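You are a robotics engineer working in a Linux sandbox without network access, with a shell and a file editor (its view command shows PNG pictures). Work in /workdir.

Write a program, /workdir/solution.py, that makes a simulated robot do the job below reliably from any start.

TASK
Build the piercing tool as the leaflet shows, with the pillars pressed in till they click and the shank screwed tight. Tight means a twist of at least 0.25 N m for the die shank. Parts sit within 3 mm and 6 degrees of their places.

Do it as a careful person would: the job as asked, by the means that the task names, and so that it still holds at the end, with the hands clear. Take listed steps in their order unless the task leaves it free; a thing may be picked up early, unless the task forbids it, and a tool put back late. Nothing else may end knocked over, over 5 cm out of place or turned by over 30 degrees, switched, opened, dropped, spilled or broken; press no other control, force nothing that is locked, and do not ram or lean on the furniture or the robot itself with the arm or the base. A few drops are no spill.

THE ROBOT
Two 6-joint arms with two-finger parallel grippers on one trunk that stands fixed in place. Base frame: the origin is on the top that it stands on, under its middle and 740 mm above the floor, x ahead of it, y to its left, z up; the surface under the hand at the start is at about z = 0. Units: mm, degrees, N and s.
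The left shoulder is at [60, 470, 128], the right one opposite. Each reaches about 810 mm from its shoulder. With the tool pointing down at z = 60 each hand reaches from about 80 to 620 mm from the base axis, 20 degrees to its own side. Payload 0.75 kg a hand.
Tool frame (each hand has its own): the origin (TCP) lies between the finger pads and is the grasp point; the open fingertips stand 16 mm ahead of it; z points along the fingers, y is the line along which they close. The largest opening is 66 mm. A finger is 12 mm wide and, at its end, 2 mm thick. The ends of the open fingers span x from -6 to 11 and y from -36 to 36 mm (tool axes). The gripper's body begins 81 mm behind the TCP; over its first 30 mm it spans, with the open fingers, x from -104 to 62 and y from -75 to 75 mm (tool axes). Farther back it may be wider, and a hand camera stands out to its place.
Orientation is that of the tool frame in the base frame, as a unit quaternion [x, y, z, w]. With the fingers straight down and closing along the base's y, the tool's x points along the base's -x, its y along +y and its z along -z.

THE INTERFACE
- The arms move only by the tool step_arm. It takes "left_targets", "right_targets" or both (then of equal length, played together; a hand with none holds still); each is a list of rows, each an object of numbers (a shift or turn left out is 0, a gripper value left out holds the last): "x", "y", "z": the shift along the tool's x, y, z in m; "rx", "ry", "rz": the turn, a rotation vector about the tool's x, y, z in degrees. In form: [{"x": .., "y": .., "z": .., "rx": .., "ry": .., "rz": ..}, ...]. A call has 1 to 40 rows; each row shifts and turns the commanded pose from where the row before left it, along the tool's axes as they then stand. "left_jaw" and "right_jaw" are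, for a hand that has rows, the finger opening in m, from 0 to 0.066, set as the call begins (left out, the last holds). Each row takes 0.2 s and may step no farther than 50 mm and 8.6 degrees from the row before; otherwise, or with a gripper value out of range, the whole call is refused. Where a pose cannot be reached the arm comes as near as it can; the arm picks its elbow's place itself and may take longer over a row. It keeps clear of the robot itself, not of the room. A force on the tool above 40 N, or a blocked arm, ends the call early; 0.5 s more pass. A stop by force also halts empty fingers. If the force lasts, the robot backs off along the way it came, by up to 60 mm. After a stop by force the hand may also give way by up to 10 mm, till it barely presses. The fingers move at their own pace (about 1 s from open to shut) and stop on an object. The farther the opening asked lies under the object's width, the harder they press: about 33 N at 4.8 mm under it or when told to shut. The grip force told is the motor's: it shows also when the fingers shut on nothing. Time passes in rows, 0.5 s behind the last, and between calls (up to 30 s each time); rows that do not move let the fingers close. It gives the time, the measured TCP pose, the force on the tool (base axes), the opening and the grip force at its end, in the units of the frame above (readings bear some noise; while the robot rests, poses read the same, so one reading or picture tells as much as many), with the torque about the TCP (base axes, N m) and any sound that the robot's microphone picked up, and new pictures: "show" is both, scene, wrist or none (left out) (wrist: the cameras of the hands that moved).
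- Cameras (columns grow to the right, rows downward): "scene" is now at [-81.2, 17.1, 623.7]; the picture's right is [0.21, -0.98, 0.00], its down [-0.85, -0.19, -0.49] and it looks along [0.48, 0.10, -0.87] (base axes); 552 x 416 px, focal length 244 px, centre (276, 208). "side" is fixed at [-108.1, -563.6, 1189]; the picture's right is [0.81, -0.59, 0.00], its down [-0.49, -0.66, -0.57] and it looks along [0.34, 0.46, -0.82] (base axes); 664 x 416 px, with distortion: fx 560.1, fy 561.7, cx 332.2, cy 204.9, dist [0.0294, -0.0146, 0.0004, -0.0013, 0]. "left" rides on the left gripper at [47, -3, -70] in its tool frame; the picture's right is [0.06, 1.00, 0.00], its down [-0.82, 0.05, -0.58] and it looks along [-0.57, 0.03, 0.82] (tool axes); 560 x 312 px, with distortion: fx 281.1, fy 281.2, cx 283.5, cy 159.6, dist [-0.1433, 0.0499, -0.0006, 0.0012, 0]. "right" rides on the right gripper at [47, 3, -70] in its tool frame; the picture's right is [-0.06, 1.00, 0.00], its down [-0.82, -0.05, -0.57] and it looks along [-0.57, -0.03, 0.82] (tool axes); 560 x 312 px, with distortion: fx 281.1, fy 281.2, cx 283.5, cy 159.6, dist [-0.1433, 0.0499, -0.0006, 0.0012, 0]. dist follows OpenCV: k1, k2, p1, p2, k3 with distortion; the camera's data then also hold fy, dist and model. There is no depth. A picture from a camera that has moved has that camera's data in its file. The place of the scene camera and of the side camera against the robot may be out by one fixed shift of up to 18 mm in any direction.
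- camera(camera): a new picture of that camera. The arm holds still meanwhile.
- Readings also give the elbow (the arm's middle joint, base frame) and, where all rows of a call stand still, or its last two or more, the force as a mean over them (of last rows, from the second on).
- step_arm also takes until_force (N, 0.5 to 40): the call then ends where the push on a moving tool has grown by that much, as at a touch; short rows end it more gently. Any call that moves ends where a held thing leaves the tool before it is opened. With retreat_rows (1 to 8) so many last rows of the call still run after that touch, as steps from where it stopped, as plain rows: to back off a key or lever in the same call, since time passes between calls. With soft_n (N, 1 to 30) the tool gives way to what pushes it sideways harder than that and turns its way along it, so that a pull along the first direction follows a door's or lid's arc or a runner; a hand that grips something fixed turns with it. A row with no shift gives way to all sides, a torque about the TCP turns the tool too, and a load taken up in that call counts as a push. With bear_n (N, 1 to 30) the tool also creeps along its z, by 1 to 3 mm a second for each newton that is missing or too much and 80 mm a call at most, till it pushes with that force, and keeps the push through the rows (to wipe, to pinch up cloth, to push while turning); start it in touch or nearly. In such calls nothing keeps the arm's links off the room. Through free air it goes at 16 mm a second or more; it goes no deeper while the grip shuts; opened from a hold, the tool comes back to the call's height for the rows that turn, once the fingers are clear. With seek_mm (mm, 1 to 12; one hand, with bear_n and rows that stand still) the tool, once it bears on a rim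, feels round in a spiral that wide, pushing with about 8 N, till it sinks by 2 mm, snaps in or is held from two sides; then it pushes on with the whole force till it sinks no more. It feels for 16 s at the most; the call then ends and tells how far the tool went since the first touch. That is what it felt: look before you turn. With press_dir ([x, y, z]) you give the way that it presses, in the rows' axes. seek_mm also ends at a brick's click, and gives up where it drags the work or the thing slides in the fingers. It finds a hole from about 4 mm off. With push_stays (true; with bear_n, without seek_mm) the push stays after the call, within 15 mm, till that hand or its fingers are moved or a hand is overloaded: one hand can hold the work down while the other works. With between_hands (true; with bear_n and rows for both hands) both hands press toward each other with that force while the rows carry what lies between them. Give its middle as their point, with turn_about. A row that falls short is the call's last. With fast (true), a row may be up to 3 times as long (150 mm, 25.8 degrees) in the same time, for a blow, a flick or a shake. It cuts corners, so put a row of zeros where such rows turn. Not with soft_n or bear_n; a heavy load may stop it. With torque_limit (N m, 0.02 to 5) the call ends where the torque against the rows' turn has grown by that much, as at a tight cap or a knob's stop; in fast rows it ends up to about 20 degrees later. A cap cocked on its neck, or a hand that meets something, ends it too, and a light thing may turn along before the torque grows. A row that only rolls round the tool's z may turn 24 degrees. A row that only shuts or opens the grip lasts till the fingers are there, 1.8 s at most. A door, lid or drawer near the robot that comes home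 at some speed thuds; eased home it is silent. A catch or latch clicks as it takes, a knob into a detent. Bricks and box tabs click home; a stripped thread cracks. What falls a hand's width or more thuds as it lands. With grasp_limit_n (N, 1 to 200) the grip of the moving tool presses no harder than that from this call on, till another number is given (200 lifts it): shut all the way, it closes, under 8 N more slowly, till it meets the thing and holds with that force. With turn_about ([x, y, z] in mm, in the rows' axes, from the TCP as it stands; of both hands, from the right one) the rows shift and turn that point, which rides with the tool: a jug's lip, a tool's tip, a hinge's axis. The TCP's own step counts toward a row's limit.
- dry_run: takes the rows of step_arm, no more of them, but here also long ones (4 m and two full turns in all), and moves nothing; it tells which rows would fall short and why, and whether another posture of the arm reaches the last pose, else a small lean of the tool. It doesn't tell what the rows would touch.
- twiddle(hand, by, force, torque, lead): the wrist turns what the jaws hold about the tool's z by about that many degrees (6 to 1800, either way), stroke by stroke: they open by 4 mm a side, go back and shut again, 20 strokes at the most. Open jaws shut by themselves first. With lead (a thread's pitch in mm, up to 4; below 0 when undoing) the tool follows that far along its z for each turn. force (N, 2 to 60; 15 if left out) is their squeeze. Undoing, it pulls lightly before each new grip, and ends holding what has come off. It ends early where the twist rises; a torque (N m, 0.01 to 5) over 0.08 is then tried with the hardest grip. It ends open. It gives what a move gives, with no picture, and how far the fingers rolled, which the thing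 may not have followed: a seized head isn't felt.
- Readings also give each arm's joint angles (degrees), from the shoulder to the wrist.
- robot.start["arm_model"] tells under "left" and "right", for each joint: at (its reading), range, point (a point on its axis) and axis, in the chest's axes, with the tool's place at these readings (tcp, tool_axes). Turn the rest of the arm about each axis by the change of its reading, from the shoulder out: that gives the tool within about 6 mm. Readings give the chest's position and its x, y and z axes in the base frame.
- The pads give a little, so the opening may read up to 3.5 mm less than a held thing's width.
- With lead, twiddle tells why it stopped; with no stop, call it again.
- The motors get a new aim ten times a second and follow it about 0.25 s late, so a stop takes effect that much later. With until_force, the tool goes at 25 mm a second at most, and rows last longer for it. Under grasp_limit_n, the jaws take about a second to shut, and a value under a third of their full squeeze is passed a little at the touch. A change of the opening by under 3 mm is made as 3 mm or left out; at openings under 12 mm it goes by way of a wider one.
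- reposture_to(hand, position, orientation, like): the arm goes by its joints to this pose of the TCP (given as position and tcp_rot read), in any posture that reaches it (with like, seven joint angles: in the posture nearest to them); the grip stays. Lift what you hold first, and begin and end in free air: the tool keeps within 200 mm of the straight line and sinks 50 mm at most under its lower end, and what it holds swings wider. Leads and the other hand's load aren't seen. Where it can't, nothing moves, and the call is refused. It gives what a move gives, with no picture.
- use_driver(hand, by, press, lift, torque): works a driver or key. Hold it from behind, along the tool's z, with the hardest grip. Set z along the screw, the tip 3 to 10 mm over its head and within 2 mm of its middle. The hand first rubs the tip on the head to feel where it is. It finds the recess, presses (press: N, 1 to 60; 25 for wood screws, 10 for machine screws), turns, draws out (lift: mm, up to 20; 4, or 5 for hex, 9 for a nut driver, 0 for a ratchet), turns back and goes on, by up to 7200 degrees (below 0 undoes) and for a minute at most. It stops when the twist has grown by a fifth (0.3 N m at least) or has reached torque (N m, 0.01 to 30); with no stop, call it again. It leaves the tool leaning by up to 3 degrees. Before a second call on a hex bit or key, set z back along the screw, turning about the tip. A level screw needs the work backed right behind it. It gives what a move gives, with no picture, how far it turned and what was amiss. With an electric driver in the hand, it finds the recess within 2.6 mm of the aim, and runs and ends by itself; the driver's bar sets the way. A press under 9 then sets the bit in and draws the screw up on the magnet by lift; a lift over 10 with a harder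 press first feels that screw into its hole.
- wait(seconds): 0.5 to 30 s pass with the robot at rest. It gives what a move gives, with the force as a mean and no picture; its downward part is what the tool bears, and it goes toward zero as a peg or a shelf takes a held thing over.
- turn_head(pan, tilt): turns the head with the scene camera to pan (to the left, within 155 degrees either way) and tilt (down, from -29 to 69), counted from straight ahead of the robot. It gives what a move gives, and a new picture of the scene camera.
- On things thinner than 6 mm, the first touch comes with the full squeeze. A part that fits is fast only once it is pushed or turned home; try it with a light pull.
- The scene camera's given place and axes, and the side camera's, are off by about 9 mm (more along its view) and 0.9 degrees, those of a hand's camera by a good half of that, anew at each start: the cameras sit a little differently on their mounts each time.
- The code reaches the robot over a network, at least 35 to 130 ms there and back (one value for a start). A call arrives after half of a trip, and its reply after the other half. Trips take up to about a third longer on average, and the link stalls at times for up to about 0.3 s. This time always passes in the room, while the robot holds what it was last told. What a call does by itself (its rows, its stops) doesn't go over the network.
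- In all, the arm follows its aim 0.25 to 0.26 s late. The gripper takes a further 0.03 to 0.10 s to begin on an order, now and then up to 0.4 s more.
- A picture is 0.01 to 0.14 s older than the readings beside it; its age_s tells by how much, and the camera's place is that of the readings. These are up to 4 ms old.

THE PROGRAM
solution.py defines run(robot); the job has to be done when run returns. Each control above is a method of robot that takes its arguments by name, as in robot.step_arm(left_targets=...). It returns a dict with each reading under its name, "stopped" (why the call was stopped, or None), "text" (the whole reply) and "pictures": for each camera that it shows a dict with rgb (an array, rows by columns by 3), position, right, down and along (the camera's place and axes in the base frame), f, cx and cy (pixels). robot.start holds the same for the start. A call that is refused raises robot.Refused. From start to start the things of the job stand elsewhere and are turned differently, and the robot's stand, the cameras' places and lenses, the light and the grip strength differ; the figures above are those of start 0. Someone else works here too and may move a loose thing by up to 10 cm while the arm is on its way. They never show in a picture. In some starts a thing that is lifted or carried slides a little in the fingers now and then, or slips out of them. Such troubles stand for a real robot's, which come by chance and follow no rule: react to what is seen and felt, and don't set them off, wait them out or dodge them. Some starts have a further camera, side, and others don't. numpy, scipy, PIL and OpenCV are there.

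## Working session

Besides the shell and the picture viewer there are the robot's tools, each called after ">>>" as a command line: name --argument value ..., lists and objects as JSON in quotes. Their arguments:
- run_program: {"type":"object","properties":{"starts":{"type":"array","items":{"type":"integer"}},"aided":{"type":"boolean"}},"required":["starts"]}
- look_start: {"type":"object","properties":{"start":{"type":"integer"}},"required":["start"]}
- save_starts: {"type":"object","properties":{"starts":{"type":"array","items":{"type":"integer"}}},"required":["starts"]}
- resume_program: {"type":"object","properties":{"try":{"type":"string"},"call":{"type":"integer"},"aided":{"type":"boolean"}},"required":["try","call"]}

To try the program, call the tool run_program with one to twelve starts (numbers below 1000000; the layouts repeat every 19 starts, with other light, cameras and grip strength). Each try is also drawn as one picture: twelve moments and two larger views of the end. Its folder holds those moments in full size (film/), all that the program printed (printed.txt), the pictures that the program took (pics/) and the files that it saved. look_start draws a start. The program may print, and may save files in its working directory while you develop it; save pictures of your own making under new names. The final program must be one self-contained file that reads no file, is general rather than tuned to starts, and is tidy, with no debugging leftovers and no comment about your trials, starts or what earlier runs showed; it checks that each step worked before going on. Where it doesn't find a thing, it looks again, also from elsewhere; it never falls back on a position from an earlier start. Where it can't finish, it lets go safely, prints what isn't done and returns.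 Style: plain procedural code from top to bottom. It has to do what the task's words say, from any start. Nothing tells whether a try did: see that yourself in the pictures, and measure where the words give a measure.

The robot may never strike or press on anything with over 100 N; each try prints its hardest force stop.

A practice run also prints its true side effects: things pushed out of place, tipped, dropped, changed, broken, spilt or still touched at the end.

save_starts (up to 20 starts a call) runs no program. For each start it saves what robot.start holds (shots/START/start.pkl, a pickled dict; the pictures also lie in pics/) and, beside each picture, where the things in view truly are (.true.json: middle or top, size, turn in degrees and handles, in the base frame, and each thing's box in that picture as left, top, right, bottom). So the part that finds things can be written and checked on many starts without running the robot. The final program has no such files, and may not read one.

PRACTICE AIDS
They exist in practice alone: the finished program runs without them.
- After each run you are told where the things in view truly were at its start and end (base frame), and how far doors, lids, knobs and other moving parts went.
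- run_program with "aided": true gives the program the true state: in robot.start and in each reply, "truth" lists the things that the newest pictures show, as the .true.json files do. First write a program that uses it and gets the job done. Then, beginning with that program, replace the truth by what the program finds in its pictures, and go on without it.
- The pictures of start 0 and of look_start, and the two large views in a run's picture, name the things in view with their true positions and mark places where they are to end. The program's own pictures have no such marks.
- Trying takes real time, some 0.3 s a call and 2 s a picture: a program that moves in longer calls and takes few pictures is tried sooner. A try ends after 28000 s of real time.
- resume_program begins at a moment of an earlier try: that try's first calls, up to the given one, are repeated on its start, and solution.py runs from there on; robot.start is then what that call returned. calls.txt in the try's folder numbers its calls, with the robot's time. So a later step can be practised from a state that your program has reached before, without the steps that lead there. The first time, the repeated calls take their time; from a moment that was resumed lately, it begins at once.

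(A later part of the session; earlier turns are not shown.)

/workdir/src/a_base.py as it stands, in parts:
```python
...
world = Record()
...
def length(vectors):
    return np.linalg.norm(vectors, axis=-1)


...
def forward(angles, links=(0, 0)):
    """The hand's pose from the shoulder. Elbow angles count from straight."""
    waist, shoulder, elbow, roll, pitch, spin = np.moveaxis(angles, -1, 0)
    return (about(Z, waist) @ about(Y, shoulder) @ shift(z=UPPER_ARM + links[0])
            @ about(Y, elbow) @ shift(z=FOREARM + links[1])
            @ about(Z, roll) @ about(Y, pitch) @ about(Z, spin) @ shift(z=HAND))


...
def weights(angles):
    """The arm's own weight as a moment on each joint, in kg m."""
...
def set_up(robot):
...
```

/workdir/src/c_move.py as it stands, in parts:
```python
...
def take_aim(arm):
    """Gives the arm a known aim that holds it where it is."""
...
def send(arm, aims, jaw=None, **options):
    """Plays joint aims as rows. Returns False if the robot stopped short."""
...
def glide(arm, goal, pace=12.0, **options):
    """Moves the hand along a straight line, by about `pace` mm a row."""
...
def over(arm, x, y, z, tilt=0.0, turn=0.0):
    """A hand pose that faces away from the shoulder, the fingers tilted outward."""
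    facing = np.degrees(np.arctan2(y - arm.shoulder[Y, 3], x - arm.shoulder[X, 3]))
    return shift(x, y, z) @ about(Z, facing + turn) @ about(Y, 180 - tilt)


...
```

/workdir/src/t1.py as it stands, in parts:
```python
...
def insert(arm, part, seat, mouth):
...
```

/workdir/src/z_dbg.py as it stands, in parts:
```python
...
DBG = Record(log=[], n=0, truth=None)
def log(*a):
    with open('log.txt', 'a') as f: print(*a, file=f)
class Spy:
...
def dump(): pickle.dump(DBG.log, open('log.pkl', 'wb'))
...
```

```bash
cd /workdir; cat src/c_move.py src/d_plan.py
```

```text
# ---------------------------------------------------------------- moving an arm

ROW_KEYS = ('x', 'y', 'z', 'rx', 'ry', 'rz')


def dead_band(arm, angles):
    """A joint rests while its aim leads it by `middle` plus or minus `half`."""
    load = weights(angles)
    middle = -load * [0, 1.1, 1.3, 0, 2.0, 0] + arm.play[:, 0]
    half = [0.27, 0.2, 0.4, 0.1, 0.15, 0.35] + abs(load) * [0, 0.55, 0, 0, 0, 0] + arm.play[:, 1]
    return middle, np.maximum(half, 0.03)


def learn_dead_band(arm, miss, sides, way):
    """Corrects each joint's dead band by what it fell short of its goal."""
    for joint in range(6):
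        doubt = arm.play_doubt[joint] + np.diag([0.02 + 0.12 * way, 0.008 + 0.02 * way]) ** 2
        slope = np.array([1, sides[joint]])
        gain = doubt @ slope / (slope @ doubt @ slope + (0.02 + 0.05 * way) ** 2)
        arm.play[joint] += gain * np.clip(miss[joint], -1, 1)
        arm.play_doubt[joint] = doubt - np.outer(gain, slope @ doubt)


def take_aim(arm):
    """Gives the arm a known aim that holds it where it is."""
    arm.aim = arm.angles + dead_band(arm, arm.angles)[0]
    pose = arm.shoulder @ forward(arm.aim)
    take_in(world.robot.reposture_to(
        hand=arm.name, position=pose[:3, 3].tolist(), like=list(world.reply[arm.name + '_joint angles']),
        orientation=Rotation.from_matrix(pose[:3, :3]).as_quat().tolist()))


def send(arm, aims, jaw=None, **options):
    """Plays joint aims as rows. Returns False if the robot stopped short."""
    rows, last = [], arm.aim
    for aim in aims:
        step = between(forward(last), forward(aim))
        count = int(max(length(step[:3]) / 42, length(step[3:]) / 7.8)) + 1
        poses = forward(np.linspace(last, aim, count + 1))
        rows += [dict(zip(ROW_KEYS, (between(a, b) / [1000, 1000, 1000, 1, 1, 1]).tolist()))
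                 for a, b in zip(poses, poses[1:])]
        last = aim
    if jaw is not None:
        options[arm.name + '_jaw'] = float(np.clip(jaw, 0, 66)) / 1000
    for first in range(0, len(rows), 40):
        take_in(world.robot.step_arm(**{arm.name + '_targets': rows[first:first + 40]}, **options))
        if world.reply['stopped'] or any('out of reach' in key for key in world.reply):
            take_aim(arm)
            return False
    arm.aim = last
    return True


def torques(angles, wrench):
    """The joint torques with which the hand exerts a force and a torque at its TCP."""
    poses = forward(np.vstack([angles, angles + 0.01 * np.eye(6)]))
    steps = np.array([between(poses[0], pose) for pose in poses[1:]]) / 0.01
    turn = poses[0, :3, :3]
    return np.degrees(steps[:, :3]) @ turn.T @ wrench[:3] / 1000 + steps[:, 3:] @ turn.T @ wrench[3:]


def drive(arm, path, jaw=None, rest=1, free=True, wrenches=None):
    """Leads the joints through a path of readings, ahead of their friction."""
    middle, half = dead_band(arm, arm.angles)
    sides = np.clip((arm.aim - arm.angles - middle) / half, -1, 1)
    start, last, aims = arm.angles, arm.angles, []
    for index, angles in enumerate(path):
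        middle, half = dead_band(arm, angles)
        sides = np.clip(sides + (angles - last) / [0.03, 0.03, 0.04, 0.1, 0.1, 0.15], -1, 1)
        extra = 0
        if wrenches is not None:
            extra = np.degrees(torques(angles, wrenches[index]) / STIFFNESS)
            sides = np.clip(2 * extra / half, -1, 1)
        aims.append(angles + middle + half * sides + extra)
        last = angles
    done = send(arm, aims + aims[-1:] * rest, jaw)
    if done and free:
        learn_dead_band(arm, last - arm.angles, sides, min(1, length(last - start) / 20))
    return done


def eased(count):
    """Shares of a way that begin and end slowly."""
    share = np.arange(1, count + 1) / count
    return share * share * (3 - 2 * share)


def glide(arm, goal, pace=12.0, **options):
    """Moves the hand along a straight line, by about `pace` mm a row."""
    start = hand_pose(arm)
    way = between(start, goal)
    count = int(max(length(way[:3]) / pace, length(way[3:]) / 3)) + 2
    path = angles_for(arm, np.array([start @ twist(way * share) for share in eased(count)]))
    if not within_reach(path[-1], -4):
        raise Trouble(f'the {arm.name} hand cannot reach')
    return drive(arm, path, **options)


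def settle(arm, goal, point=(0, 0, 0), within=0.35):
    """Corrects the hand till `point` on it is at its goal, and returns what is left."""
    for attempt in range(7):
        miss = (carry(goal, [point]) - carry(hand_pose(arm), [point]))[0]
        turn = length(between(goal, hand_pose(arm))[3:])
        if attempt == 6 or (length(miss * [1, 1, 0.5]) < within and turn < within):
            return miss
        glide(arm, goal, pace=2, rest=2)


def set_jaw(arm, opening):
    send(arm, [arm.aim] * 4, opening)


def raised(arm, pose, height):
    """Joint angles with the hand at least that high, drawn in if it has to be."""
    pose = shift(z=max(0, height - pose[Z, 3])) @ pose
    wrist = pose[:3, 3] - HAND * pose[:3, Z] - arm.shoulder[:3, 3]
    reach = np.sqrt(max(588 ** 2 - wrist[Z] ** 2, 1))
    if height and length(wrist[:2]) > reach:
        pose = shift(*wrist[:2] * (reach / length(wrist[:2]) - 1)) @ pose
    return angles_for(arm, pose)


def true_poses(arm, angles):
    return hand_pose(arm, np.asarray(angles))


def route(arm, goal, opening):
    """The lowest way through joint space that keeps clear of everything."""
    start, end = hand_pose(arm), angles_for(arm, goal)
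    things = obstacles()
    points, pads = hand_points(arm, opening)
    ends = np.array([start, goal])
    tight = np.minimum(clearance(ends, points, pads, things), 3) - 1.5
    best = None
    for height in (0, 70, 100, 130, 160, 190, 220, 260, 300):
        corners = [arm.angles] + [raised(arm, pose, height) for pose in ends if pose[Z, 3] < height - 5] + [end]
        if not within_reach(np.array(corners[1:]), -4).all():
            continue
        path = np.vstack([np.linspace(a, b, 3 + int(abs(b - a).max() / 1.5))
                          for a, b in zip(corners, corners[1:])])
        poses = true_poses(arm, path)
        gone = np.r_[0, np.cumsum(length(np.diff(carry(poses, [(0, 0, 0), (60, 0, 0)]), axis=0)).max(1))]
        wanted = np.minimum(np.minimum(tight[0] + 0.3 * gone, tight[1] + 0.3 * (gone[-1] - gone)), 20)
        spare = (clearance(poses, points, pads, things) - wanted).min()
        if best is None or spare > best[0]:
            best = spare, corners
        if spare >= 0:
            break
    if best is None or best[0] < -12:
        raise Trouble(f'the {arm.name} hand has no free way')
    return best[1]


def travel(arm, goal, jaw=None):
    """Takes the hand to a pose through free air."""
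    corners = route(arm, goal, max(arm.opening, jaw or 0))
    path = []
    for a, b in zip(corners, corners[1:]):
        way = between(*true_poses(arm, [a, b]))
        count = int(max(length(way[:3]) / 24, abs(b - a)[:5].max() / 4, abs(b - a)[5] / 5, length(way[3:]) / 5))
        path += [a + share * (b - a) for share in eased(count + 3)]
    if not drive(arm, path, jaw, rest=3):
        raise Trouble(f'the {arm.name} arm was stopped: {world.reply["text"][:200]}')


def over(arm, x, y, z, tilt=0.0, turn=0.0):
    """A hand pose that faces away from the shoulder, the fingers tilted outward."""
    facing = np.degrees(np.arctan2(y - arm.shoulder[Y, 3], x - arm.shoulder[X, 3]))
    return shift(x, y, z) @ about(Z, facing + turn) @ about(Y, 180 - tilt)


def park(arm):
    goal = over(arm, 320, 430 * arm.side, 260)
    if length(goal[:3, 3] - hand_pose(arm)[:3, 3]) > 30:
        travel(arm, goal)


# ---------------------------------------------------------------- keeping clear

def grid(xs, ys, zs):
    return np.stack(np.meshgrid(xs, ys, zs), -1).reshape(-1, 3).astype(float)


def finger_points():
    """Points on one finger, from its inner face."""
    points = []
    for z in (15.5, 12, 8, 4, 0, -6, -13, -21, -30, -40, -52, -66):
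        back = 15.5 - z
        xs = np.linspace(-1.4 - 0.36 * back, 8.4 + 0.2 * back, 3 + int(back > 6) + int(back > 30))
        points.append(grid(xs, np.linspace(0, 2.3 + 0.44 * back, 2 + int(back > 30)), [z]))
    return np.vstack(points)


FINGER = finger_points()
BODY = np.vstack([grid(np.linspace(-35, 35, 6), np.linspace(-75, 75, 11), [-81]),
                  grid(np.linspace(-104, -48, 5), np.linspace(-32, 32, 5), [-81]),
                  grid([44, 62], [-14, 0, 14], [-81, -62]),
                  grid([-110, 62], [-32, 32], [-115, -150]),
                  grid([-35, 35], [-75, 75], [-115]),
                  grid([-45, 45], [-45, 45], [-170, -220])])


def surface_of(shape):
    points = []
    for solid in shape.solids:
        for z in np.linspace(solid.low, solid.high, 2 + int((solid.high - solid.low) / 20)):
            if solid.round:
                points.append(ring(0, 0, solid.radius, z, 10)[:, :3])
            else:
                points.append(grid(*(np.linspace(-h, h, 2 + int(h / 6)) for h in solid.half), [z]))
    return np.vstack(points)


def hand_points(arm, opening):
    """Points on the hand and on what it holds, and the extra room that each needs."""
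    points = [BODY] + [on_finger(FINGER, side, opening) for side in BOTH]
    if arm is not None and arm.held is not None:
        points.append(carry(arm.held.pose, surface_of(arm.held.kind)))
    points = np.vstack(points)
    return points, np.where(np.arange(len(points)) < len(BODY), 5.0, 0.0)


def obstacles(without=None):
    return world.clutter + [(part.kind, pose_of(part)) for part in placed_parts()
                            if part.on not in world.arms and part is not without]


def clearance(poses, points, pads, things):
    """For each pose, the least distance of its points to the things and the table."""
    at = carry(poses, points)
    room = at[..., Z].copy()
    for shape, pose in things:
        middle = carry(pose, [(0, 0, shape.height / 2)])[0]
        near = length(poses[..., :3, 3] - middle) < np.hypot(shape.radius, shape.height / 2) + 230
        if not near.any():
            continue
        local = carry(inverse(pose), at[near])
        for solid in shape.solids:
            if solid.round:
                aside = np.hypot(local[..., X], local[..., Y]) - solid.radius
            else:
                x, y = abs(local[..., X]) - solid.half[X], abs(local[..., Y]) - solid.half[Y]
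                aside = np.hypot(np.maximum(x, 0), np.maximum(y, 0)) + np.minimum(np.maximum(x, y), 0)
            above = np.maximum(solid.low - local[..., Z], local[..., Z] - solid.high)
            gap = np.hypot(np.maximum(aside, 0), np.maximum(above, 0)) + np.minimum(np.maximum(aside, above), 0)
            room[near] = np.minimum(room[near], gap)
    return (room - pads).min(-1)


# ---------------------------------------------------------------- choosing a grip

TILTS = (0, 8, 16, 24, 32, 40)
GRIP_POINT = np.array([3.5, 0, 11])


def grip_pose(tips, tilt, yaw):
    """The hand's pose on an upright part, its lowest corner `tips` above the foot."""
    angle = np.radians(tilt)
    height = tips + 4.5 * np.cos(angle) + 4.9 * abs(np.sin(angle))
    return about(Z, yaw) @ shift(z=height) @ about(Y, 180 - tilt) @ shift(*-GRIP_POINT)


def yaws_of(shape):
    return np.arange(0, 360, 15.0) if shape.round else np.array([0.0, 180.0])


def strain(arm, poses, opening, rise, back, things):
    """How awkward each hand pose is, with room to rise and to back off; inf if it cannot be."""
    cost = np.full(len(poses), np.inf)
    stages = np.array([shift(z=rise * share) @ poses for share in (0, 0.3, 0.65, 1)]
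                      + [poses @ shift(z=-back * share) for share in (0.3, 1)])
    angles = angles_for(arm, stages)
    able = within_reach(angles, 3).all(0)
    if able.any():
        points, pads = hand_points(None, opening)
        room = clearance(stages[:, able], points, pads, things).min(0)
        angles = angles[:, able]
        cost[able] = (np.where(room > 0.8, 3 / np.maximum(room, 0.8), np.inf)
                      + np.square(np.maximum(0, 32 - angles[..., 2].min(0)) / 12)
                      + np.square(np.maximum(0, angles[..., 2].max(0) - 125) / 12)
                      + np.square(angles[0, :, 5] / 130) + np.square(angles[0, :, 3] / 50))
    return cost


def best_move(part, source, goal, rise_out, rise_in):
    """The best arm and grip for taking an upright part from one pose to another."""
    shape, things = part.kind, obstacles(part)
    yaws = yaws_of(shape)
    best = Record(cost=np.inf)
    for tilt in TILTS:
        toll = (tilt / 16) ** 2
        if toll >= best.cost or shape.tips * np.sin(np.radians(tilt)) > 23:
            break
        grips = grip_pose(shape.tips, tilt, yaws)
        for arm in world.arms:
            taking = strain(arm, source @ grips, shape.width + 14, rise_out,
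                            shape.height - shape.tips + 12, things)
            if taking.min() == np.inf:
                continue
            giving = strain(arm, goal @ grips, shape.width + 6, rise_in, 25, things)
            cost = toll + taking.min() + giving.min()
            if cost < best.cost:
                best = Record(cost=cost, arm=arm, tilt=tilt, grip=grips[taking.argmin()],
                              turn=yaws[giving.argmin()] - yaws[taking.argmin()])
    return best
```

```bash
cd /workdir; cat src/z_dbg.py src/t1.py; cat dev/build.sh
```

```text
# ================================================================ development only
import pickle, time
np.set_printoptions(suppress=True, precision=2, linewidth=200)
NAMES = {'die shoe':'shoe','die block':'block','stripper bridge':'bridge','punch plate':'plate','dowel pin':'dowel','die button':'button','die spring':'spring','pillar bush':'bush','piercing punch':'punch','die shank':'shank','guide pillar':'pillar'}
def truth_poses(truth):
    out = [(NAMES[t['name']], shift(*t['centre'][:2], t['foot_top_z'][0]) @ about(Z, t['yaw'])) for t in truth]
    d = [t for t in truth if t['name'] == 'dowel pin']
    T = shift(*np.mean([t['centre'][:2] for t in d], 0), 0) @ about(Z, d[0]['yaw'] + 90)
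    return out + [('rack', T), ('pillar', T @ shift(48, -23, 6))]
def from_truth(truth, noise=0.0, doubt=2.0):
    rng = np.random.default_rng(1)
    for name, T in truth_poses(truth):
        part = [p for p in world.parts if p.name == name and p.pose is None][0]
        T = T @ twist(noise * rng.standard_normal(6) * [1, 1, 0, 0, 0, 1])
        if name in ('dowel', 'pillar'): put(part, None, T, [doubt, doubt, 0.2, 1, 1, 0.1])
        else: put(part, None, T, [doubt, doubt, 0.05, 0.03, 0.03, 0.1 if part.kind.round else doubt])
def overlay(arm, view, zoom=2):
    im = cv2.resize((255 * (np.clip(view.image[:, :, ::-1] - 12, 0, 255) / 255.) ** 0.7).astype(np.uint8), None, fx=zoom, fy=zoom, interpolation=cv2.INTER_CUBIC)
    m = cv2.resize(view.free, None, fx=zoom, fy=zoom, interpolation=cv2.INTER_NEAREST)
    cv2.drawContours(im, cv2.findContours(m, cv2.RETR_LIST, cv2.CHAIN_APPROX_NONE)[0], -1, (120, 60, 0), 1)
    into = inverse(hand_pose(arm) @ arm.camera)
    P = [(p, into @ pose_of(p)) for p in placed_parts()]
    for p, T in P:
        e = visible_edges(view, p.kind, T, [(o.kind, U) for o, U in P if o is not p])
        if not len(e): continue
        u = project(view, carry(T, e[:, :3]))
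        for q in u: cv2.circle(im, tuple((((q + .5) * zoom - .5) * 8).round().astype(int)), 8, (0, 0, 255) if was_seen(p) else (255, 0, 255), -1, cv2.LINE_AA, 3)
        if p.fit is not None: cv2.putText(im, '%.2f' % p.fit.share, tuple((u.max(0) * zoom).astype(int)), 0, 0.4, (255, 255, 0))
    return im
def fits():
    return ' '.join('%s:%.2f/%.1f/%.1f' % (p.name, p.fit.share, p.fit.spread, p.fit.surprise) for p in world.parts if p.fit is not None)

DBG = Record(log=[], n=0, truth=None)
def log(*a):
    with open('log.txt', 'a') as f: print(*a, file=f)
class Spy:
    def __init__(self, robot): self.robot = robot; self.start = robot.start; self.Refused = robot.Refused
    def __getattr__(self, name):
        def call(**kw):
            r = getattr(self.robot, name)(**kw); DBG.n += 1
            if r.get('truth'): DBG.truth = r['truth']
            extra = {k: v for k, v in r.items() if not any(k.startswith(p) for p in ('left_', 'right_', 'chest', 'head pan', 'left joints', 'right joints')) and k not in ('time', 'text', 'pictures', 'truth') and v}
            if extra: log('   !', DBG.n, name, extra)
            DBG.log.append(dict(n=DBG.n, call=name, kw=kw, r={k: v for k, v in r.items() if k != 'pictures'}))
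            return r
        return call
def snapshot():
    return pickle.dumps({k: v for k, v in world.__dict__.items() if k not in ('robot', 'reply')}) if False else None
_drive = drive if 'drive' in globals() else None
def drive(arm, path, jaw=None, rest=1, free=True, wrenches=None):
    a0 = arm.angles; done = _drive(arm, path, jaw, rest, free, wrenches)
    T = hand_pose(arm); miss = T[:3, 3] - hand_pose(arm, path[-1])[:3, 3]
    DBG.log[-1].update(arm=arm.name, q0=a0, goal=path[-1], path=np.array(path), q=arm.angles, aim=arm.aim, free=free, held=arm.held and arm.held.name)
    log('  ', DBG.n, arm.name[0], 'rows', len(path), 'at', T[:3, 3].round(1), 'miss', miss.round(1), 'dq', (arm.angles - path[-1]).round(2), 'F', arm.force.round(0), 'w', arm.opening, '' if free else 'contact')
    return done
_study = study
def study(arm, view):
    b = hand_pose(arm); _study(arm, view)
    log('  ', DBG.n, 'LOOK', arm.name[0], between(b, hand_pose(arm)).round(1), fits())
    im = overlay(arm, view, 1.5); cv2.putText(im, '%d %s' % (DBG.n, getattr(DBG, 'tag', '')), (5, 455), 0, 0.7, (0, 255, 255), 2)
    cv2.imwrite('o%04d.jpg' % DBG.n, im)
def truth_of(name):
    return [(t['centre'], t['foot_top_z'], t['tilt'], t['yaw']) for t in DBG.truth or [] if NAMES.get(t['name']) == name]
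def dump(): pickle.dump(DBG.log, open('log.pkl', 'wb'))
def aided_start(robot):
    set_up(Spy(robot)); DBG.truth = robot.start['truth']
    for arm in world.arms:
        arm.camera = find_fingers(arm, robot.start['pictures'][arm.name])[0]
        take_aim(arm)
    from_truth(robot.start['truth'])
    R = world.rack.pose
    world.clutter = [(kind([rod(45, 0, 60), rod(28, 60, 300)], []), shift(-5, 0)),
                     (kind([slab(50, 900, 0, 400)], []), shift(R[X, 3] + 235, 0) @ about(Y, 15) @ shift(z=-20)),
                     (kind([slab(70, 250, 0, 100)], []), R @ shift(30, -420))]
    s = world.shoe.pose[:3, 3]
    for arm in world.arms: park(arm)
    for arm in world.arms:
        for k, (d, z, turn) in enumerate(((90, 230, 0), (60, 170, 40), (140, 200, -40))):
            v = s[:2] - arm.shoulder[:2, 3]; r = min(length(v) - d, 480); p = arm.shoulder[:2, 3] + v / length(v) * r
            travel(arm, over(arm, *p, z, 10, turn)); look(arm)
        park(arm)
def pick(arm, part, grip):
    shape = part.kind; back = shape.height - shape.tips + 12
    travel(arm, pose_of(part) @ grip @ shift(z=-back), min(66, shape.width + 16))
    look(arm)
    glide(arm, pose_of(part) @ grip @ shift(z=-6), 6)
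    glide(arm, pose_of(part) @ grip, 2)
    log('settle', settle(arm, pose_of(part) @ grip, GRIP_POINT, 0.5))
    look(arm)
    b = hand_pose(arm)
    set_jaw(arm, 0)
    log('closed', arm.opening, world.reply[arm.name + '_finger_force'], between(b, hand_pose(arm)), arm.force)
    hand_over(part, arm); arm.held = part; loosen(part, [0.7, 0.7, 0.3, 1, 1, 0.1 if shape.round else 1])
    p0 = part.pose
    look(arm); log('in hand change', between(p0, part.pose), truth_of(part.name))
def insert(arm, part, seat, mouth):
    at = lambda h: pose_of(world.shoe) @ shift(z=h - seat[Z, 3]) @ seat @ inverse(part.pose)
    foot = lambda: (inverse(pose_of(world.shoe)) @ pose_of(part))
    travel(arm, at(mouth + 14)); p0 = part.pose
    look(arm); log('in hand change', between(p0, part.pose))
    glide(arm, at(mouth + 5), 2); look(arm)
    glide(arm, at(mouth + 2), 1)
    log('settle', settle(arm, at(mouth + 2), part.pose[:3, 3]))
    h = mouth + 2
    low = max(seat[Z, 3] - 6, 27 - part.kind.tips)
    while h > low:
        h = max(low, h - (3 if h > mouth - 6 else 6))
        glide(arm, at(h), 1.5, free=False); d = between(seat, foot())
        log('h', h, 'foot', foot()[Z, 3].round(1), d.round(1))
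        if foot()[Z, 3] - h > 3: break
    look(arm); log(truth_of(part.name))
    hand_over(part, world.shoe); arm.held = None
    glide(arm, hand_pose(arm), free=False)
    set_jaw(arm, part.kind.width + 10); loosen(part, [0.5, 0.5, 4, 1, 1, 0.3])
    glide(arm, hand_pose(arm) @ shift(z=-45), 6); look(arm)
    log('placed', between(seat, part.pose), truth_of(part.name))
def run(robot):
    try:
        aided_start(robot)
        for name, x, y, z, mouth, out in (('dowel', 32, 12, 8, 24, 26), ('dowel', -32, -12, 8, 24, 26), ('block', 0, 0, 24, None, 20), ('button', 15, 0, 24, 40, 20), ('button', -15, 0, 24, 40, 20), ('bridge', 0, 0, 40, None, 20)):
            if mouth is None: mouth = max(p.pose[Z, 3] + 50 for p in world.parts if p.name == 'dowel')
            seat = shift(x, y, z); DBG.tag = name
            low = max(z, {'button': 31}.get(name, 0))
            moves = [(best_move(p, pose_of(p), pose_of(world.shoe) @ shift(x, y, low), out, mouth + 14 - low), p) for p in world.parts if p.name == name and not p.built]
            m, part = min(moves, key=lambda a: a[0].cost)
            log('====', name, m.__dict__.get('tilt'), m.cost)
            arm = m.arm
            for other in world.arms:
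                if other is not arm: park(other)
            pick(arm, part, m.grip)
            glide(arm, shift(z=out) @ hand_pose(arm), 4, free=False)
            p0 = part.pose; look(arm); log('lifted', between(p0, part.pose), arm.opening, truth_of(name))
            if name == 'button': part.kind = Record(**{**part.kind.__dict__, 'tips': -4})
            insert(arm, part, seat @ about(Z, m.turn), mouth); part.built = True
    finally:
        dump()
#!/bin/bash
# usage: build.sh files...   (names in src without .py)
cd /workdir/src; for f in "$@"; do cat $f.py; done > /workdir/solution.py; python -m py_compile /workdir/solution.py
```

```bash
cd /workdir; cat > src/t2.py <<'E'
def run(robot):
    try:
        set_up(Spy(robot))
        arm = world.arms[1]
        take_aim(arm)
        r = 400 + 100 * (world.reply['left_position'][1] > 130)
        for z, pace in ((170, 20), (150, 3)):
            glide(arm, over(arm, 60 + r * 0.8, -470 + r * 0.6, z), pace, rest=3)
        for joint, d in ((4, 0.07), (3, 0.08), (0, 0.1), (2, 0.18), (1, 0.3)):
            for s, n in ((1, 6), (-1, 9), (1, 9), (-1, 6)):
                for i in range(n):
                    aim = arm.aim.copy(); aim[joint] += s * d
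                    send(arm, [aim, aim]); DBG.log[-1].update(joint=joint, aim=aim, q=arm.angles)
            for i in range(2):
                send(arm, [aim] * 5); DBG.log[-1].update(joint=joint, aim=aim, q=arm.angles)
    finally:
        dump()
E
dev/build.sh a_base b_see c_move d_plan z_dbg t2
```

```text
(no output)
```

>>> run_program --starts '[0,1,2]'

```text
start 0: the program ran to its end; ended at 166 s after 163 calls; force stops 0; side effects: none; picture: runs/013_start0/film.png
truly, at the start (base frame, mm): die shoe middle [358.0, 71.0, 12.0], turned -94.0 degrees; die block middle [142.0, 210.0, 8.0], turned -36.0 degrees; stripper bridge middle [462.0, 282.0, 9.0], turned -111.0 degrees; punch plate middle [204.0, -118.0, 17.0], turned 91.0 degrees; dowel pin middle [354.0, -63.0, 31.0], turned -93.0 degrees; die button middle [375.0, 265.0, 11.0], turned -149.0 degrees; die spring middle [250.0, 112.0, 20.0], turned -110.0 degrees; pillar bush middle [469.0, -263.0, 12.0], turned 47.0 degrees; piercing punch middle [259.0, -99.0, 19.0], turned 97.0 degrees; dowel pin middle [352.0, -109.0, 31.0], turned -93.0 degrees; die button middle [402.0, -205.0, 11.0], turned -166.0 degrees; die spring middle [238.0, 202.0, 20.0], turned 84.0 degrees; pillar bush middle [483.0, 6.0, 12.0], turned 105.0 degrees; piercing punch middle [499.0, 104.0, 19.0], turned -38.0 degrees; die shank middle [228.0, 466.0, 21.0], turned -21.0 degrees; guide pillar middle [402.0, -65.0, 56.0], turned -93.0 degrees
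truly, at the end (base frame, mm): die shoe middle [358.0, 71.0, 12.0], turned -94.0 degrees; die block middle [142.0, 210.0, 8.0], turned -36.0 degrees; stripper bridge middle [462.0, 282.0, 9.0], turned -111.0 degrees; punch plate middle [204.0, -118.0, 17.0], turned 91.0 degrees; dowel pin middle [354.0, -63.0, 31.0], turned -93.0 degrees; die button middle [375.0, 265.0, 11.0], turned -149.0 degrees; die spring middle [250.0, 112.0, 20.0], turned -110.0 degrees; pillar bush middle [469.0, -263.0, 12.0], turned 47.0 degrees; piercing punch middle [259.0, -99.0, 19.0], turned 97.0 degrees; dowel pin middle [352.0, -109.0, 31.0], turned -93.0 degrees; die button middle [402.0, -205.0, 11.0], turned -166.0 degrees; die spring middle [238.0, 202.0, 20.0], turned 84.0 degrees; pillar bush middle [483.0, 6.0, 12.0], turned 105.0 degrees; piercing punch middle [499.0, 104.0, 19.0], turned -38.0 degrees; die shank middle [228.0, 466.0, 21.0], turned -21.0 degrees; guide pillar middle [402.0, -65.0, 56.0], turned -93.0 degrees

start 1: the program ran to its end; ended at 176 s after 163 calls; force stops 0; side effects: none; picture: runs/013_start1/film.png
truly, at the start (base frame, mm): die shoe middle [346.0, 1.0, 12.0], turned -88.0 degrees; die block middle [161.0, 123.0, 8.0], turned -164.0 degrees; stripper bridge middle [225.0, 262.0, 9.0], turned -165.0 degrees; punch plate middle [166.0, -123.0, 17.0], turned 11.0 degrees; dowel pin middle [423.0, -127.0, 31.0], turned -90.0 degrees; die button middle [517.0, 290.0, 11.0], turned -136.0 degrees; die spring middle [353.0, 234.0, 20.0], turned 152.0 degrees; pillar bush middle [492.0, -2.0, 12.0], turned 127.0 degrees; piercing punch middle [278.0, -115.0, 19.0], turned 3.0 degrees; dowel pin middle [423.0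, -173.0, 31.0], turned -90.0 degrees; die button middle [322.0, 187.0, 11.0], turned -76.0 degrees; die spring middle [444.0, 284.0, 20.0], turned -63.0 degrees; pillar bush middle [339.0, -286.0, 12.0], turned 162.0 degrees; piercing punch middle [317.0, -199.0, 19.0], turned -150.0 degrees; die shank middle [263.0, 413.0, 21.0], turned -102.0 degrees; guide pillar middle [471.0, -127.0, 56.0], turned -90.0 degrees
truly, at the end (base frame, mm): die shoe middle [346.0, 1.0, 12.0], turned -88.0 degrees; die block middle [161.0, 123.0, 8.0], turned -164.0 degrees; stripper bridge middle [225.0, 262.0, 9.0], turned -165.0 degrees; punch plate middle [166.0, -123.0, 17.0], turned 11.0 degrees; dowel pin middle [423.0, -127.0, 31.0], turned -90.0 degrees; die button middle [517.0, 290.0, 11.0], turned -136.0 degrees; die spring middle [353.0, 234.0, 20.0], turned 152.0 degrees; pillar bush middle [492.0, -2.0, 12.0], turned 127.0 degrees; piercing punch middle [278.0, -115.0, 19.0], turned 3.0 degrees; dowel pin middle [423.0, -173.0, 31.0], turned -90.0 degrees; die button middle [322.0, 187.0, 11.0], turned -76.0 degrees; die spring middle [444.0, 284.0, 20.0], turned -63.0 degrees; pillar bush middle [339.0, -286.0, 12.0], turned 162.0 degrees; piercing punch middle [317.0, -199.0, 19.0], turned -150.0 degrees; die shank middle [263.0, 413.0, 21.0], turned -102.0 degrees; guide pillar middle [471.0, -127.0, 56.0], turned -90.0 degrees

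start 2: the program ran to its end; ended at 180 s after 163 calls; force stops 0; side effects: none; picture: runs/013_start2/film.png
truly, at the start (base frame, mm): die shoe middle [352.0, 24.0, 12.0], turned -88.0 degrees; die block middle [490.0, 417.0, 8.0], turned -34.0 degrees; stripper bridge middle [449.0, 169.0, 9.0], turned 179.0 degrees; punch plate middle [283.0, 228.0, 17.0], turned -91.0 degrees; dowel pin middle [449.0, -132.0, 31.0], turned -89.0 degrees; die button middle [430.0, 5.0, 11.0], turned 126.0 degrees; die spring middle [239.0, 15.0, 20.0], turned -92.0 degrees; pillar bush middle [444.0, 67.0, 12.0], turned -59.0 degrees; piercing punch middle [438.0, -252.0, 19.0], turned 36.0 degrees; dowel pin middle [449.0, -178.0, 31.0], turned -89.0 degrees; die button middle [493.0, -11.0, 11.0], turned -33.0 degrees; die spring middle [389.0, 344.0, 20.0], turned 3.0 degrees; pillar bush middle [169.0, -13.0, 12.0], turned 168.0 degrees; piercing punch middle [343.0, -215.0, 19.0], turned 69.0 degrees; die shank middle [360.0, 229.0, 21.0], turned 107.0 degrees; guide pillar middle [497.0, -132.0, 56.0], turned -89.0 degrees
truly, at the end (base frame, mm): die shoe middle [352.0, 24.0, 12.0], turned -88.0 degrees; die block middle [490.0, 417.0, 8.0], turned -34.0 degrees; stripper bridge middle [449.0, 169.0, 9.0], turned 179.0 degrees; punch plate middle [283.0, 228.0, 17.0], turned -91.0 degrees; dowel pin middle [449.0, -132.0, 31.0], turned -89.0 degrees; die button middle [430.0, 5.0, 11.0], turned 126.0 degrees; die spring middle [239.0, 15.0, 20.0], turned -92.0 degrees; pillar bush middle [444.0, 67.0, 12.0], turned -59.0 degrees; piercing punch middle [438.0, -252.0, 19.0], turned 36.0 degrees; dowel pin middle [449.0, -178.0,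 31.0], turned -89.0 degrees; die button middle [493.0, -11.0, 11.0], turned -33.0 degrees; die spring middle [389.0, 344.0, 20.0], turned 3.0 degrees; pillar bush middle [169.0, -13.0, 12.0], turned 168.0 degrees; piercing punch middle [343.0, -215.0, 19.0], turned 69.0 degrees; die shank middle [360.0, 229.0, 21.0], turned 107.0 degrees; guide pillar middle [497.0, -132.0, 56.0], turned -89.0 degrees
```

```bash
cd /workdir; ls -la --time-style=full-iso runs/01[3-5]*/
```

```text
runs/013_start0/:
total 1548
drwxr-xr-x  4 agent agent    4096 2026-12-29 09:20:01.193620580 +0000 .
drwxr-xr-x 17 agent agent    4096 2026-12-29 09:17:17.705627922 +0000 ..
-rw-r--r--  1 agent agent    3217 1970-01-01 00:00:00.000000000 +0000 calls.txt
drwxr-xr-x  2 agent agent    4096 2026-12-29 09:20:01.169620581 +0000 film
-rw-r--r--  1 agent agent 1145784 1970-01-01 00:00:00.000000000 +0000 film.png
-rw-r--r--  1 agent agent  368596 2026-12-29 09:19:52.710126269 +0000 log.pkl
-rw-r--r--  1 agent agent     249 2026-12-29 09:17:25.629675048 +0000 log.txt
drwxr-xr-x  2 agent agent    4096 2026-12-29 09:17:18.377873892 +0000 pics
-rw-r--r--  1 agent agent       0 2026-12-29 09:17:18.241627898 +0000 printed.txt
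-rw-r--r--  1 agent agent   44853 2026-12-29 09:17:17.721548574 +0000 solution.py

runs/013_start1/:
total 1552
drwxr-xr-x  4 agent agent    4096 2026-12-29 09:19:58.401620705 +0000 .
drwxr-xr-x 17 agent agent    4096 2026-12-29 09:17:17.705627922 +0000 ..
-rw-r--r--  1 agent agent    3223 1970-01-01 00:00:00.000000000 +0000 calls.txt
drwxr-xr-x  2 agent agent    4096 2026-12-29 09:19:58.377620706 +0000 film
-rw-r--r--  1 agent agent 1144005 1970-01-01 00:00:00.000000000 +0000 film.png
-rw-r--r--  1 agent agent  369051 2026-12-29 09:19:49.281621115 +0000 log.pkl
-rw-r--r--  1 agent agent     246 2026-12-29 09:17:26.329627535 +0000 log.txt
drwxr-xr-x  2 agent agent    4096 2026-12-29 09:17:18.117520221 +0000 pics
-rw-r--r--  1 agent agent       0 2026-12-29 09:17:18.045627907 +0000 printed.txt
-rw-r--r--  1 agent agent   44853 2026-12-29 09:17:17.425002604 +0000 solution.py

runs/013_start2/:
total 1548
drwxr-xr-x  4 agent agent    4096 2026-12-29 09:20:15.225619950 +0000 .
drwxr-xr-x 17 agent agent    4096 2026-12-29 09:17:17.705627922 +0000 ..
-rw-r--r--  1 agent agent    3225 1970-01-01 00:00:00.000000000 +0000 calls.txt
drwxr-xr-x  2 agent agent    4096 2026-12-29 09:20:15.161619953 +0000 film
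-rw-r--r--  1 agent agent 1142431 1970-01-01 00:00:00.000000000 +0000 film.png
-rw-r--r--  1 agent agent  368909 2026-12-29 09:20:05.905620368 +0000 log.pkl
-rw-r--r--  1 agent agent     255 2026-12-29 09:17:25.109627590 +0000 log.txt
drwxr-xr-x  2 agent agent    4096 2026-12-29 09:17:17.337870098 +0000 pics
-rw-r--r--  1 agent agent       0 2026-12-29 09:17:17.354802957 +0000 printed.txt
-rw-r--r--  1 agent agent   44853 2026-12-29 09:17:16.633480703 +0000 solution.py
```

```bash
cd /workdir; cat dev/plot.py; cat > dev/h1.py <<'E'
import sys,pickle; sys.path.insert(0,'/workdir'); sys.path.insert(0,'/workdir/dev')
import numpy as np, cv2
exec(open('/workdir/src/a_base.py').read())
np.set_printoptions(suppress=True,precision=2,linewidth=200)
for s in (0,1,2):
    L=[e for e in pickle.load(open(f'/workdir/runs/013_start{s}/log.pkl','rb')) if 'joint' in e]
    print('start',s,L[0]['q'], weights(L[0]['q']))
    for j in (4,3,0,2,1):
        E=[e for e in L if e['joint']==j]
        q=E[0]['q']; P=np.array([e['r']['right_position'] for e in E])
        J=(forward(q+0.01*np.eye(6)[j])[:3,3]-forward(q)[:3,3])/0.01
        d=(P-P[0])@J/(J@J); off=length(P-P[0]-d[:,None]*J)
        a=np.array([e['aim'][j] for e in E]); 
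        print(' joint',j,'mm/deg %.1f'%length(J),'off max %.2f'%off.max(), 'mean aim-q %.2f'%np.mean(a-np.array([e['q'][j] for e in E])), 'q noise %.3f'%np.std(np.array([e['q'][j] for e in E])-d))
        print('   aim',(100*(a-a[0])).round().astype(int)); print('   got',(100*d).round().astype(int))
E
python dev/h1.py
```

```text
import numpy as np, cv2
def plot(series,w=520,h=260,title=''):
    im=np.full((h,w,3),255,np.uint8)
    X=np.concatenate([np.asarray(s[0],float) for s in series]);Y=np.concatenate([np.asarray(s[1],float) for s in series])
    x0,x1,y0,y1=X.min(),X.max()+1e-9,Y.min(),Y.max()+1e-9
    f=lambda x,y:(int(45+(x-x0)/(x1-x0)*(w-55)),int(h-20-(y-y0)/(y1-y0)*(h-40)))
    cols=[(200,0,0),(0,0,220),(0,150,0),(0,160,220),(160,0,160),(0,0,0),(150,150,0)]
    for t in np.linspace(0,1,5):
        y=y0+t*(y1-y0);cv2.line(im,f(x0,y),f(x1,y),(225,225,225));cv2.putText(im,'%.3g'%y,(0,f(x0,y)[1]),0,0.35,(0,0,0))
        x=x0+t*(x1-x0);cv2.line(im,f(x,y0),f(x,y1),(225,225,225));cv2.putText(im,'%.3g'%x,(f(x,y0)[0]-15,h-4),0,0.35,(0,0,0))
    for k,s in enumerate(series):
        pts=[f(x,y) for x,y in zip(s[0],s[1])]
        for p in pts: cv2.circle(im,p,2,cols[k%7],-1)
        if len(s)>2: cv2.polylines(im,[np.array(pts)],False,cols[k%7])
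    cv2.putText(im,title,(50,13),0,0.45,(0,0,0))
    return im
def grid(ims,n):
    ims=list(ims)
    while len(ims)%n: ims.append(ims[0]*0)
    return np.vstack([np.hstack(ims[i:i+n]) for i in range(0,len(ims),n)])
start 0 [36.63 20.45 82.29  0.15 77.33 -0.24] [-0.    0.6   0.37 -0.   -0.   -0.  ]
 joint 4 mm/deg 3.5 off max 3.74 mean aim-q -0.03 q noise 0.093
   aim [  0   7  14  21  28  35  28  21  14   7   0  -7 -14 -21 -28 -21 -14  -7   0   7  14  21  28  35  28  21  14   7   0  -7  -7  -7]
   got [ 0  4  2  6 66 64 64 62 30 30 30 15 15 15 16 16 19 19 19 19 20 21 21 25 29 29 33 33 33 33 33 32]
 joint 3 mm/deg 3.4 off max 1.07 mean aim-q -0.01 q noise 0.060
   aim [  0   8  16  24  32  40  32  24  16   8   0  -8 -16 -24 -32 -24 -16  -8   0   8  16  24  32  40  32  24  16   8   0  -8  -8  -8]
   got [  0   0   0   0  32  32  33  37  35  35  35 -16 -15 -16 -18 -16 -16 -18 -16 -16  15  15  14  14  16  15  14  12  12  12   9   7]
 joint 0 mm/deg 7.0 off max 1.23 mean aim-q -0.02 q noise 0.042
   aim [  0  10  20  30  40  50  40  30  20  10   0 -10 -20 -30 -40 -30 -20 -10   0  10  20  30  40  50  40  30  20  10   0 -10 -10 -10]
   got [  0   0   0   3  18  21  23  22  24  19  19  18  17  -2 -10 -11 -11 -11 -10  -9  -9   7   7  27  27  27  26  26  25  25  24  24]
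 joint 2 mm/deg 6.9 off max 2.13 mean aim-q -0.46 q noise 0.090
   aim [  0  18  36  54  72  90  72  54  36  18   0 -18 -36 -54 -72 -54 -36 -18   0  18  36  54  72  90  72  54  36  18   0 -18 -18 -18]
   got [  0   2  48  64  64  94 104 103  92  59  52  39  37  12  -7 -10 -15 -15 -13  15  37  38  60  74  76  79  83  59  53  36  31  28]
 joint 1 mm/deg 6.9 off max 3.13 mean aim-q -0.96 q noise 0.069
   aim [   0   30   60   90  120  150  120   90   60   30    0  -30  -60  -90 -120  -90  -60  -30    0   30   60   90  120  150  120   90   60   30    0  -30  -30  -30]
   got [  0   4  38  74  92 128 128 126 122 116 105  59  55  28  -2   0  -7  -8  -4   9  40  58  85 128 128 123 122 120  93  52  46  45]
start 1 [37.06 20.72 81.53 -0.19 77.93  0.01] [-0.    0.6   0.37 -0.   -0.   -0.  ]
 joint 4 mm/deg 3.5 off max 4.87 mean aim-q -0.01 q noise 0.122
   aim [  0   7  14  21  28  35  28  21  14   7   0  -7 -14 -21 -28 -21 -14  -7   0   7  14  21  28  35  28  21  14   7   0  -7  -7  -7]
   got [ 0  1 15 24 28 32 32 36 36 40 24 24 26 26 26 24 22 18 18 14 16 18 70 68 68 67 75 41 41 42 41 41]
 joint 3 mm/deg 3.4 off max 1.16 mean aim-q 0.08 q noise 0.047
   aim [  0   8  16  24  32  40  32  24  16   8   0  -8 -16 -24 -32 -24 -16  -8   0   8  16  24  32  40  32  24  16   8   0  -8  -8  -8]
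   got [  0   0   0   2   2  23  23  23  24  24  24  22  19 -16 -16 -16 -19 -19 -19  -3  -3  -4  -4  -1   1   1   3   1   2  -1  -1   1]
 joint 0 mm/deg 7.0 off max 1.53 mean aim-q 0.01 q noise 0.028
   aim [  0  10  20  30  40  50  40  30  20  10   0 -10 -20 -30 -40 -30 -20 -10   0  10  20  30  40  50  40  30  20  10   0 -10 -10 -10]
   got [  0   6   7  17  18  27  28  28  28  28  26  25  24   4  -8  -9 -10 -10 -10  -9   0  14  15  29  29  29  30  30  23  10   9   7]
 joint 2 mm/deg 6.9 off max 1.43 mean aim-q -0.56 q noise 0.087
   aim [  0  18  36  54  72  90  72  54  36  18   0 -18 -36 -54 -72 -54 -36 -18   0  18  36  54  72  90  72  54  36  18   0 -18 -18 -18]
   got [  0  12  18  73  76  85  90  78  77  83  75  37  32  12  -7 -15 -17  -2  -2  23  35  37  68  73  84  91  84  79  61  39  33  28]
 joint 1 mm/deg 7.0 off max 0.99 mean aim-q -0.92 q noise 0.050
   aim [   0   30   60   90  120  150  120   90   60   30    0  -30  -60  -90 -120  -90  -60  -30    0   30   60   90  120  150  120   90   60   30    0  -30  -30  -30]
   got [  0  14  32  66  86 113 115 112 111 109 108  69  49  27 -20 -21 -27 -27 -15  13  22  89 105 144 144 144 142 143 125  90  85  78]
start 2 [36.74 41.44 50.31 -0.   88.61 -0.24] [-0.    0.82  0.37 -0.   -0.   -0.  ]
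 joint 4 mm/deg 3.5 off max 4.47 mean aim-q -0.14 q noise 0.200
   aim [  0   7  14  21  28  35  28  21  14   7   0  -7 -14 -21 -28 -21 -14  -7   0   7  14  21  28  35  28  21  14   7   0  -7  -7  -7]
   got [ 0  4  7 34 36 35 37 37 39 39 37 43 41 34 28 26 22 22 19 19 19 19 21 21 17 19 19 19 19 23 19 19]
 joint 3 mm/deg 3.5 off max 2.02 mean aim-q 0.07 q noise 0.044
   aim [  0   8  16  24  32  40  32  24  16   8   0  -8 -16 -24 -32 -24 -16  -8   0   8  16  24  32  40  32  24  16   8   0  -8  -8  -8]
   got [  0   0   2   4   4   6  28  28  28  28  29 -26 -26 -26 -27 -26 -29 -29 -29  17  17  17  17  17  18  18  16  18  12  11  11   7]
 joint 0 mm/deg 8.7 off max 1.79 mean aim-q 0.00 q noise 0.026
   aim [  0  10  20  30  40  50  40  30  20  10   0 -10 -20 -30 -40 -30 -20 -10   0  10  20  30  40  50  40  30  20  10   0 -10 -10 -10]
   got [  0   0   0   9  15  25  25  25  26  26  23  21   4  -7 -21 -21 -21 -21 -20  -7   1   8  27  28  28  29  29  27  23  19  18  16]
 joint 2 mm/deg 6.4 off max 1.96 mean aim-q -0.57 q noise 0.096
   aim [  0  18  36  54  72  90  72  54  36  18   0 -18 -36 -54 -72 -54 -36 -18   0  18  36  54  72  90  72  54  36  18   0 -18 -18 -18]
   got [  0  22  58  51  53  72  77  69  67  59  50  42  12   6 -65 -73 -68 -61 -41  -7   4  42  62  78  88  84  69  61  48  45  39  35]
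 joint 1 mm/deg 8.7 off max 3.56 mean aim-q -1.38 q noise 0.155
   aim [   0   30   60   90  120  150  120   90   60   30    0  -30  -60  -90 -120  -90  -60  -30    0   30   60   90  120  150  120   90   60   30    0  -30  -30  -30]
   got [  0  -1  31  63  87 116 116 101 100  98  93  87  54  19 -55 -57 -58 -57 -19 -18  32  53  90 112  98 110 107 105 101  83  76  70]
```

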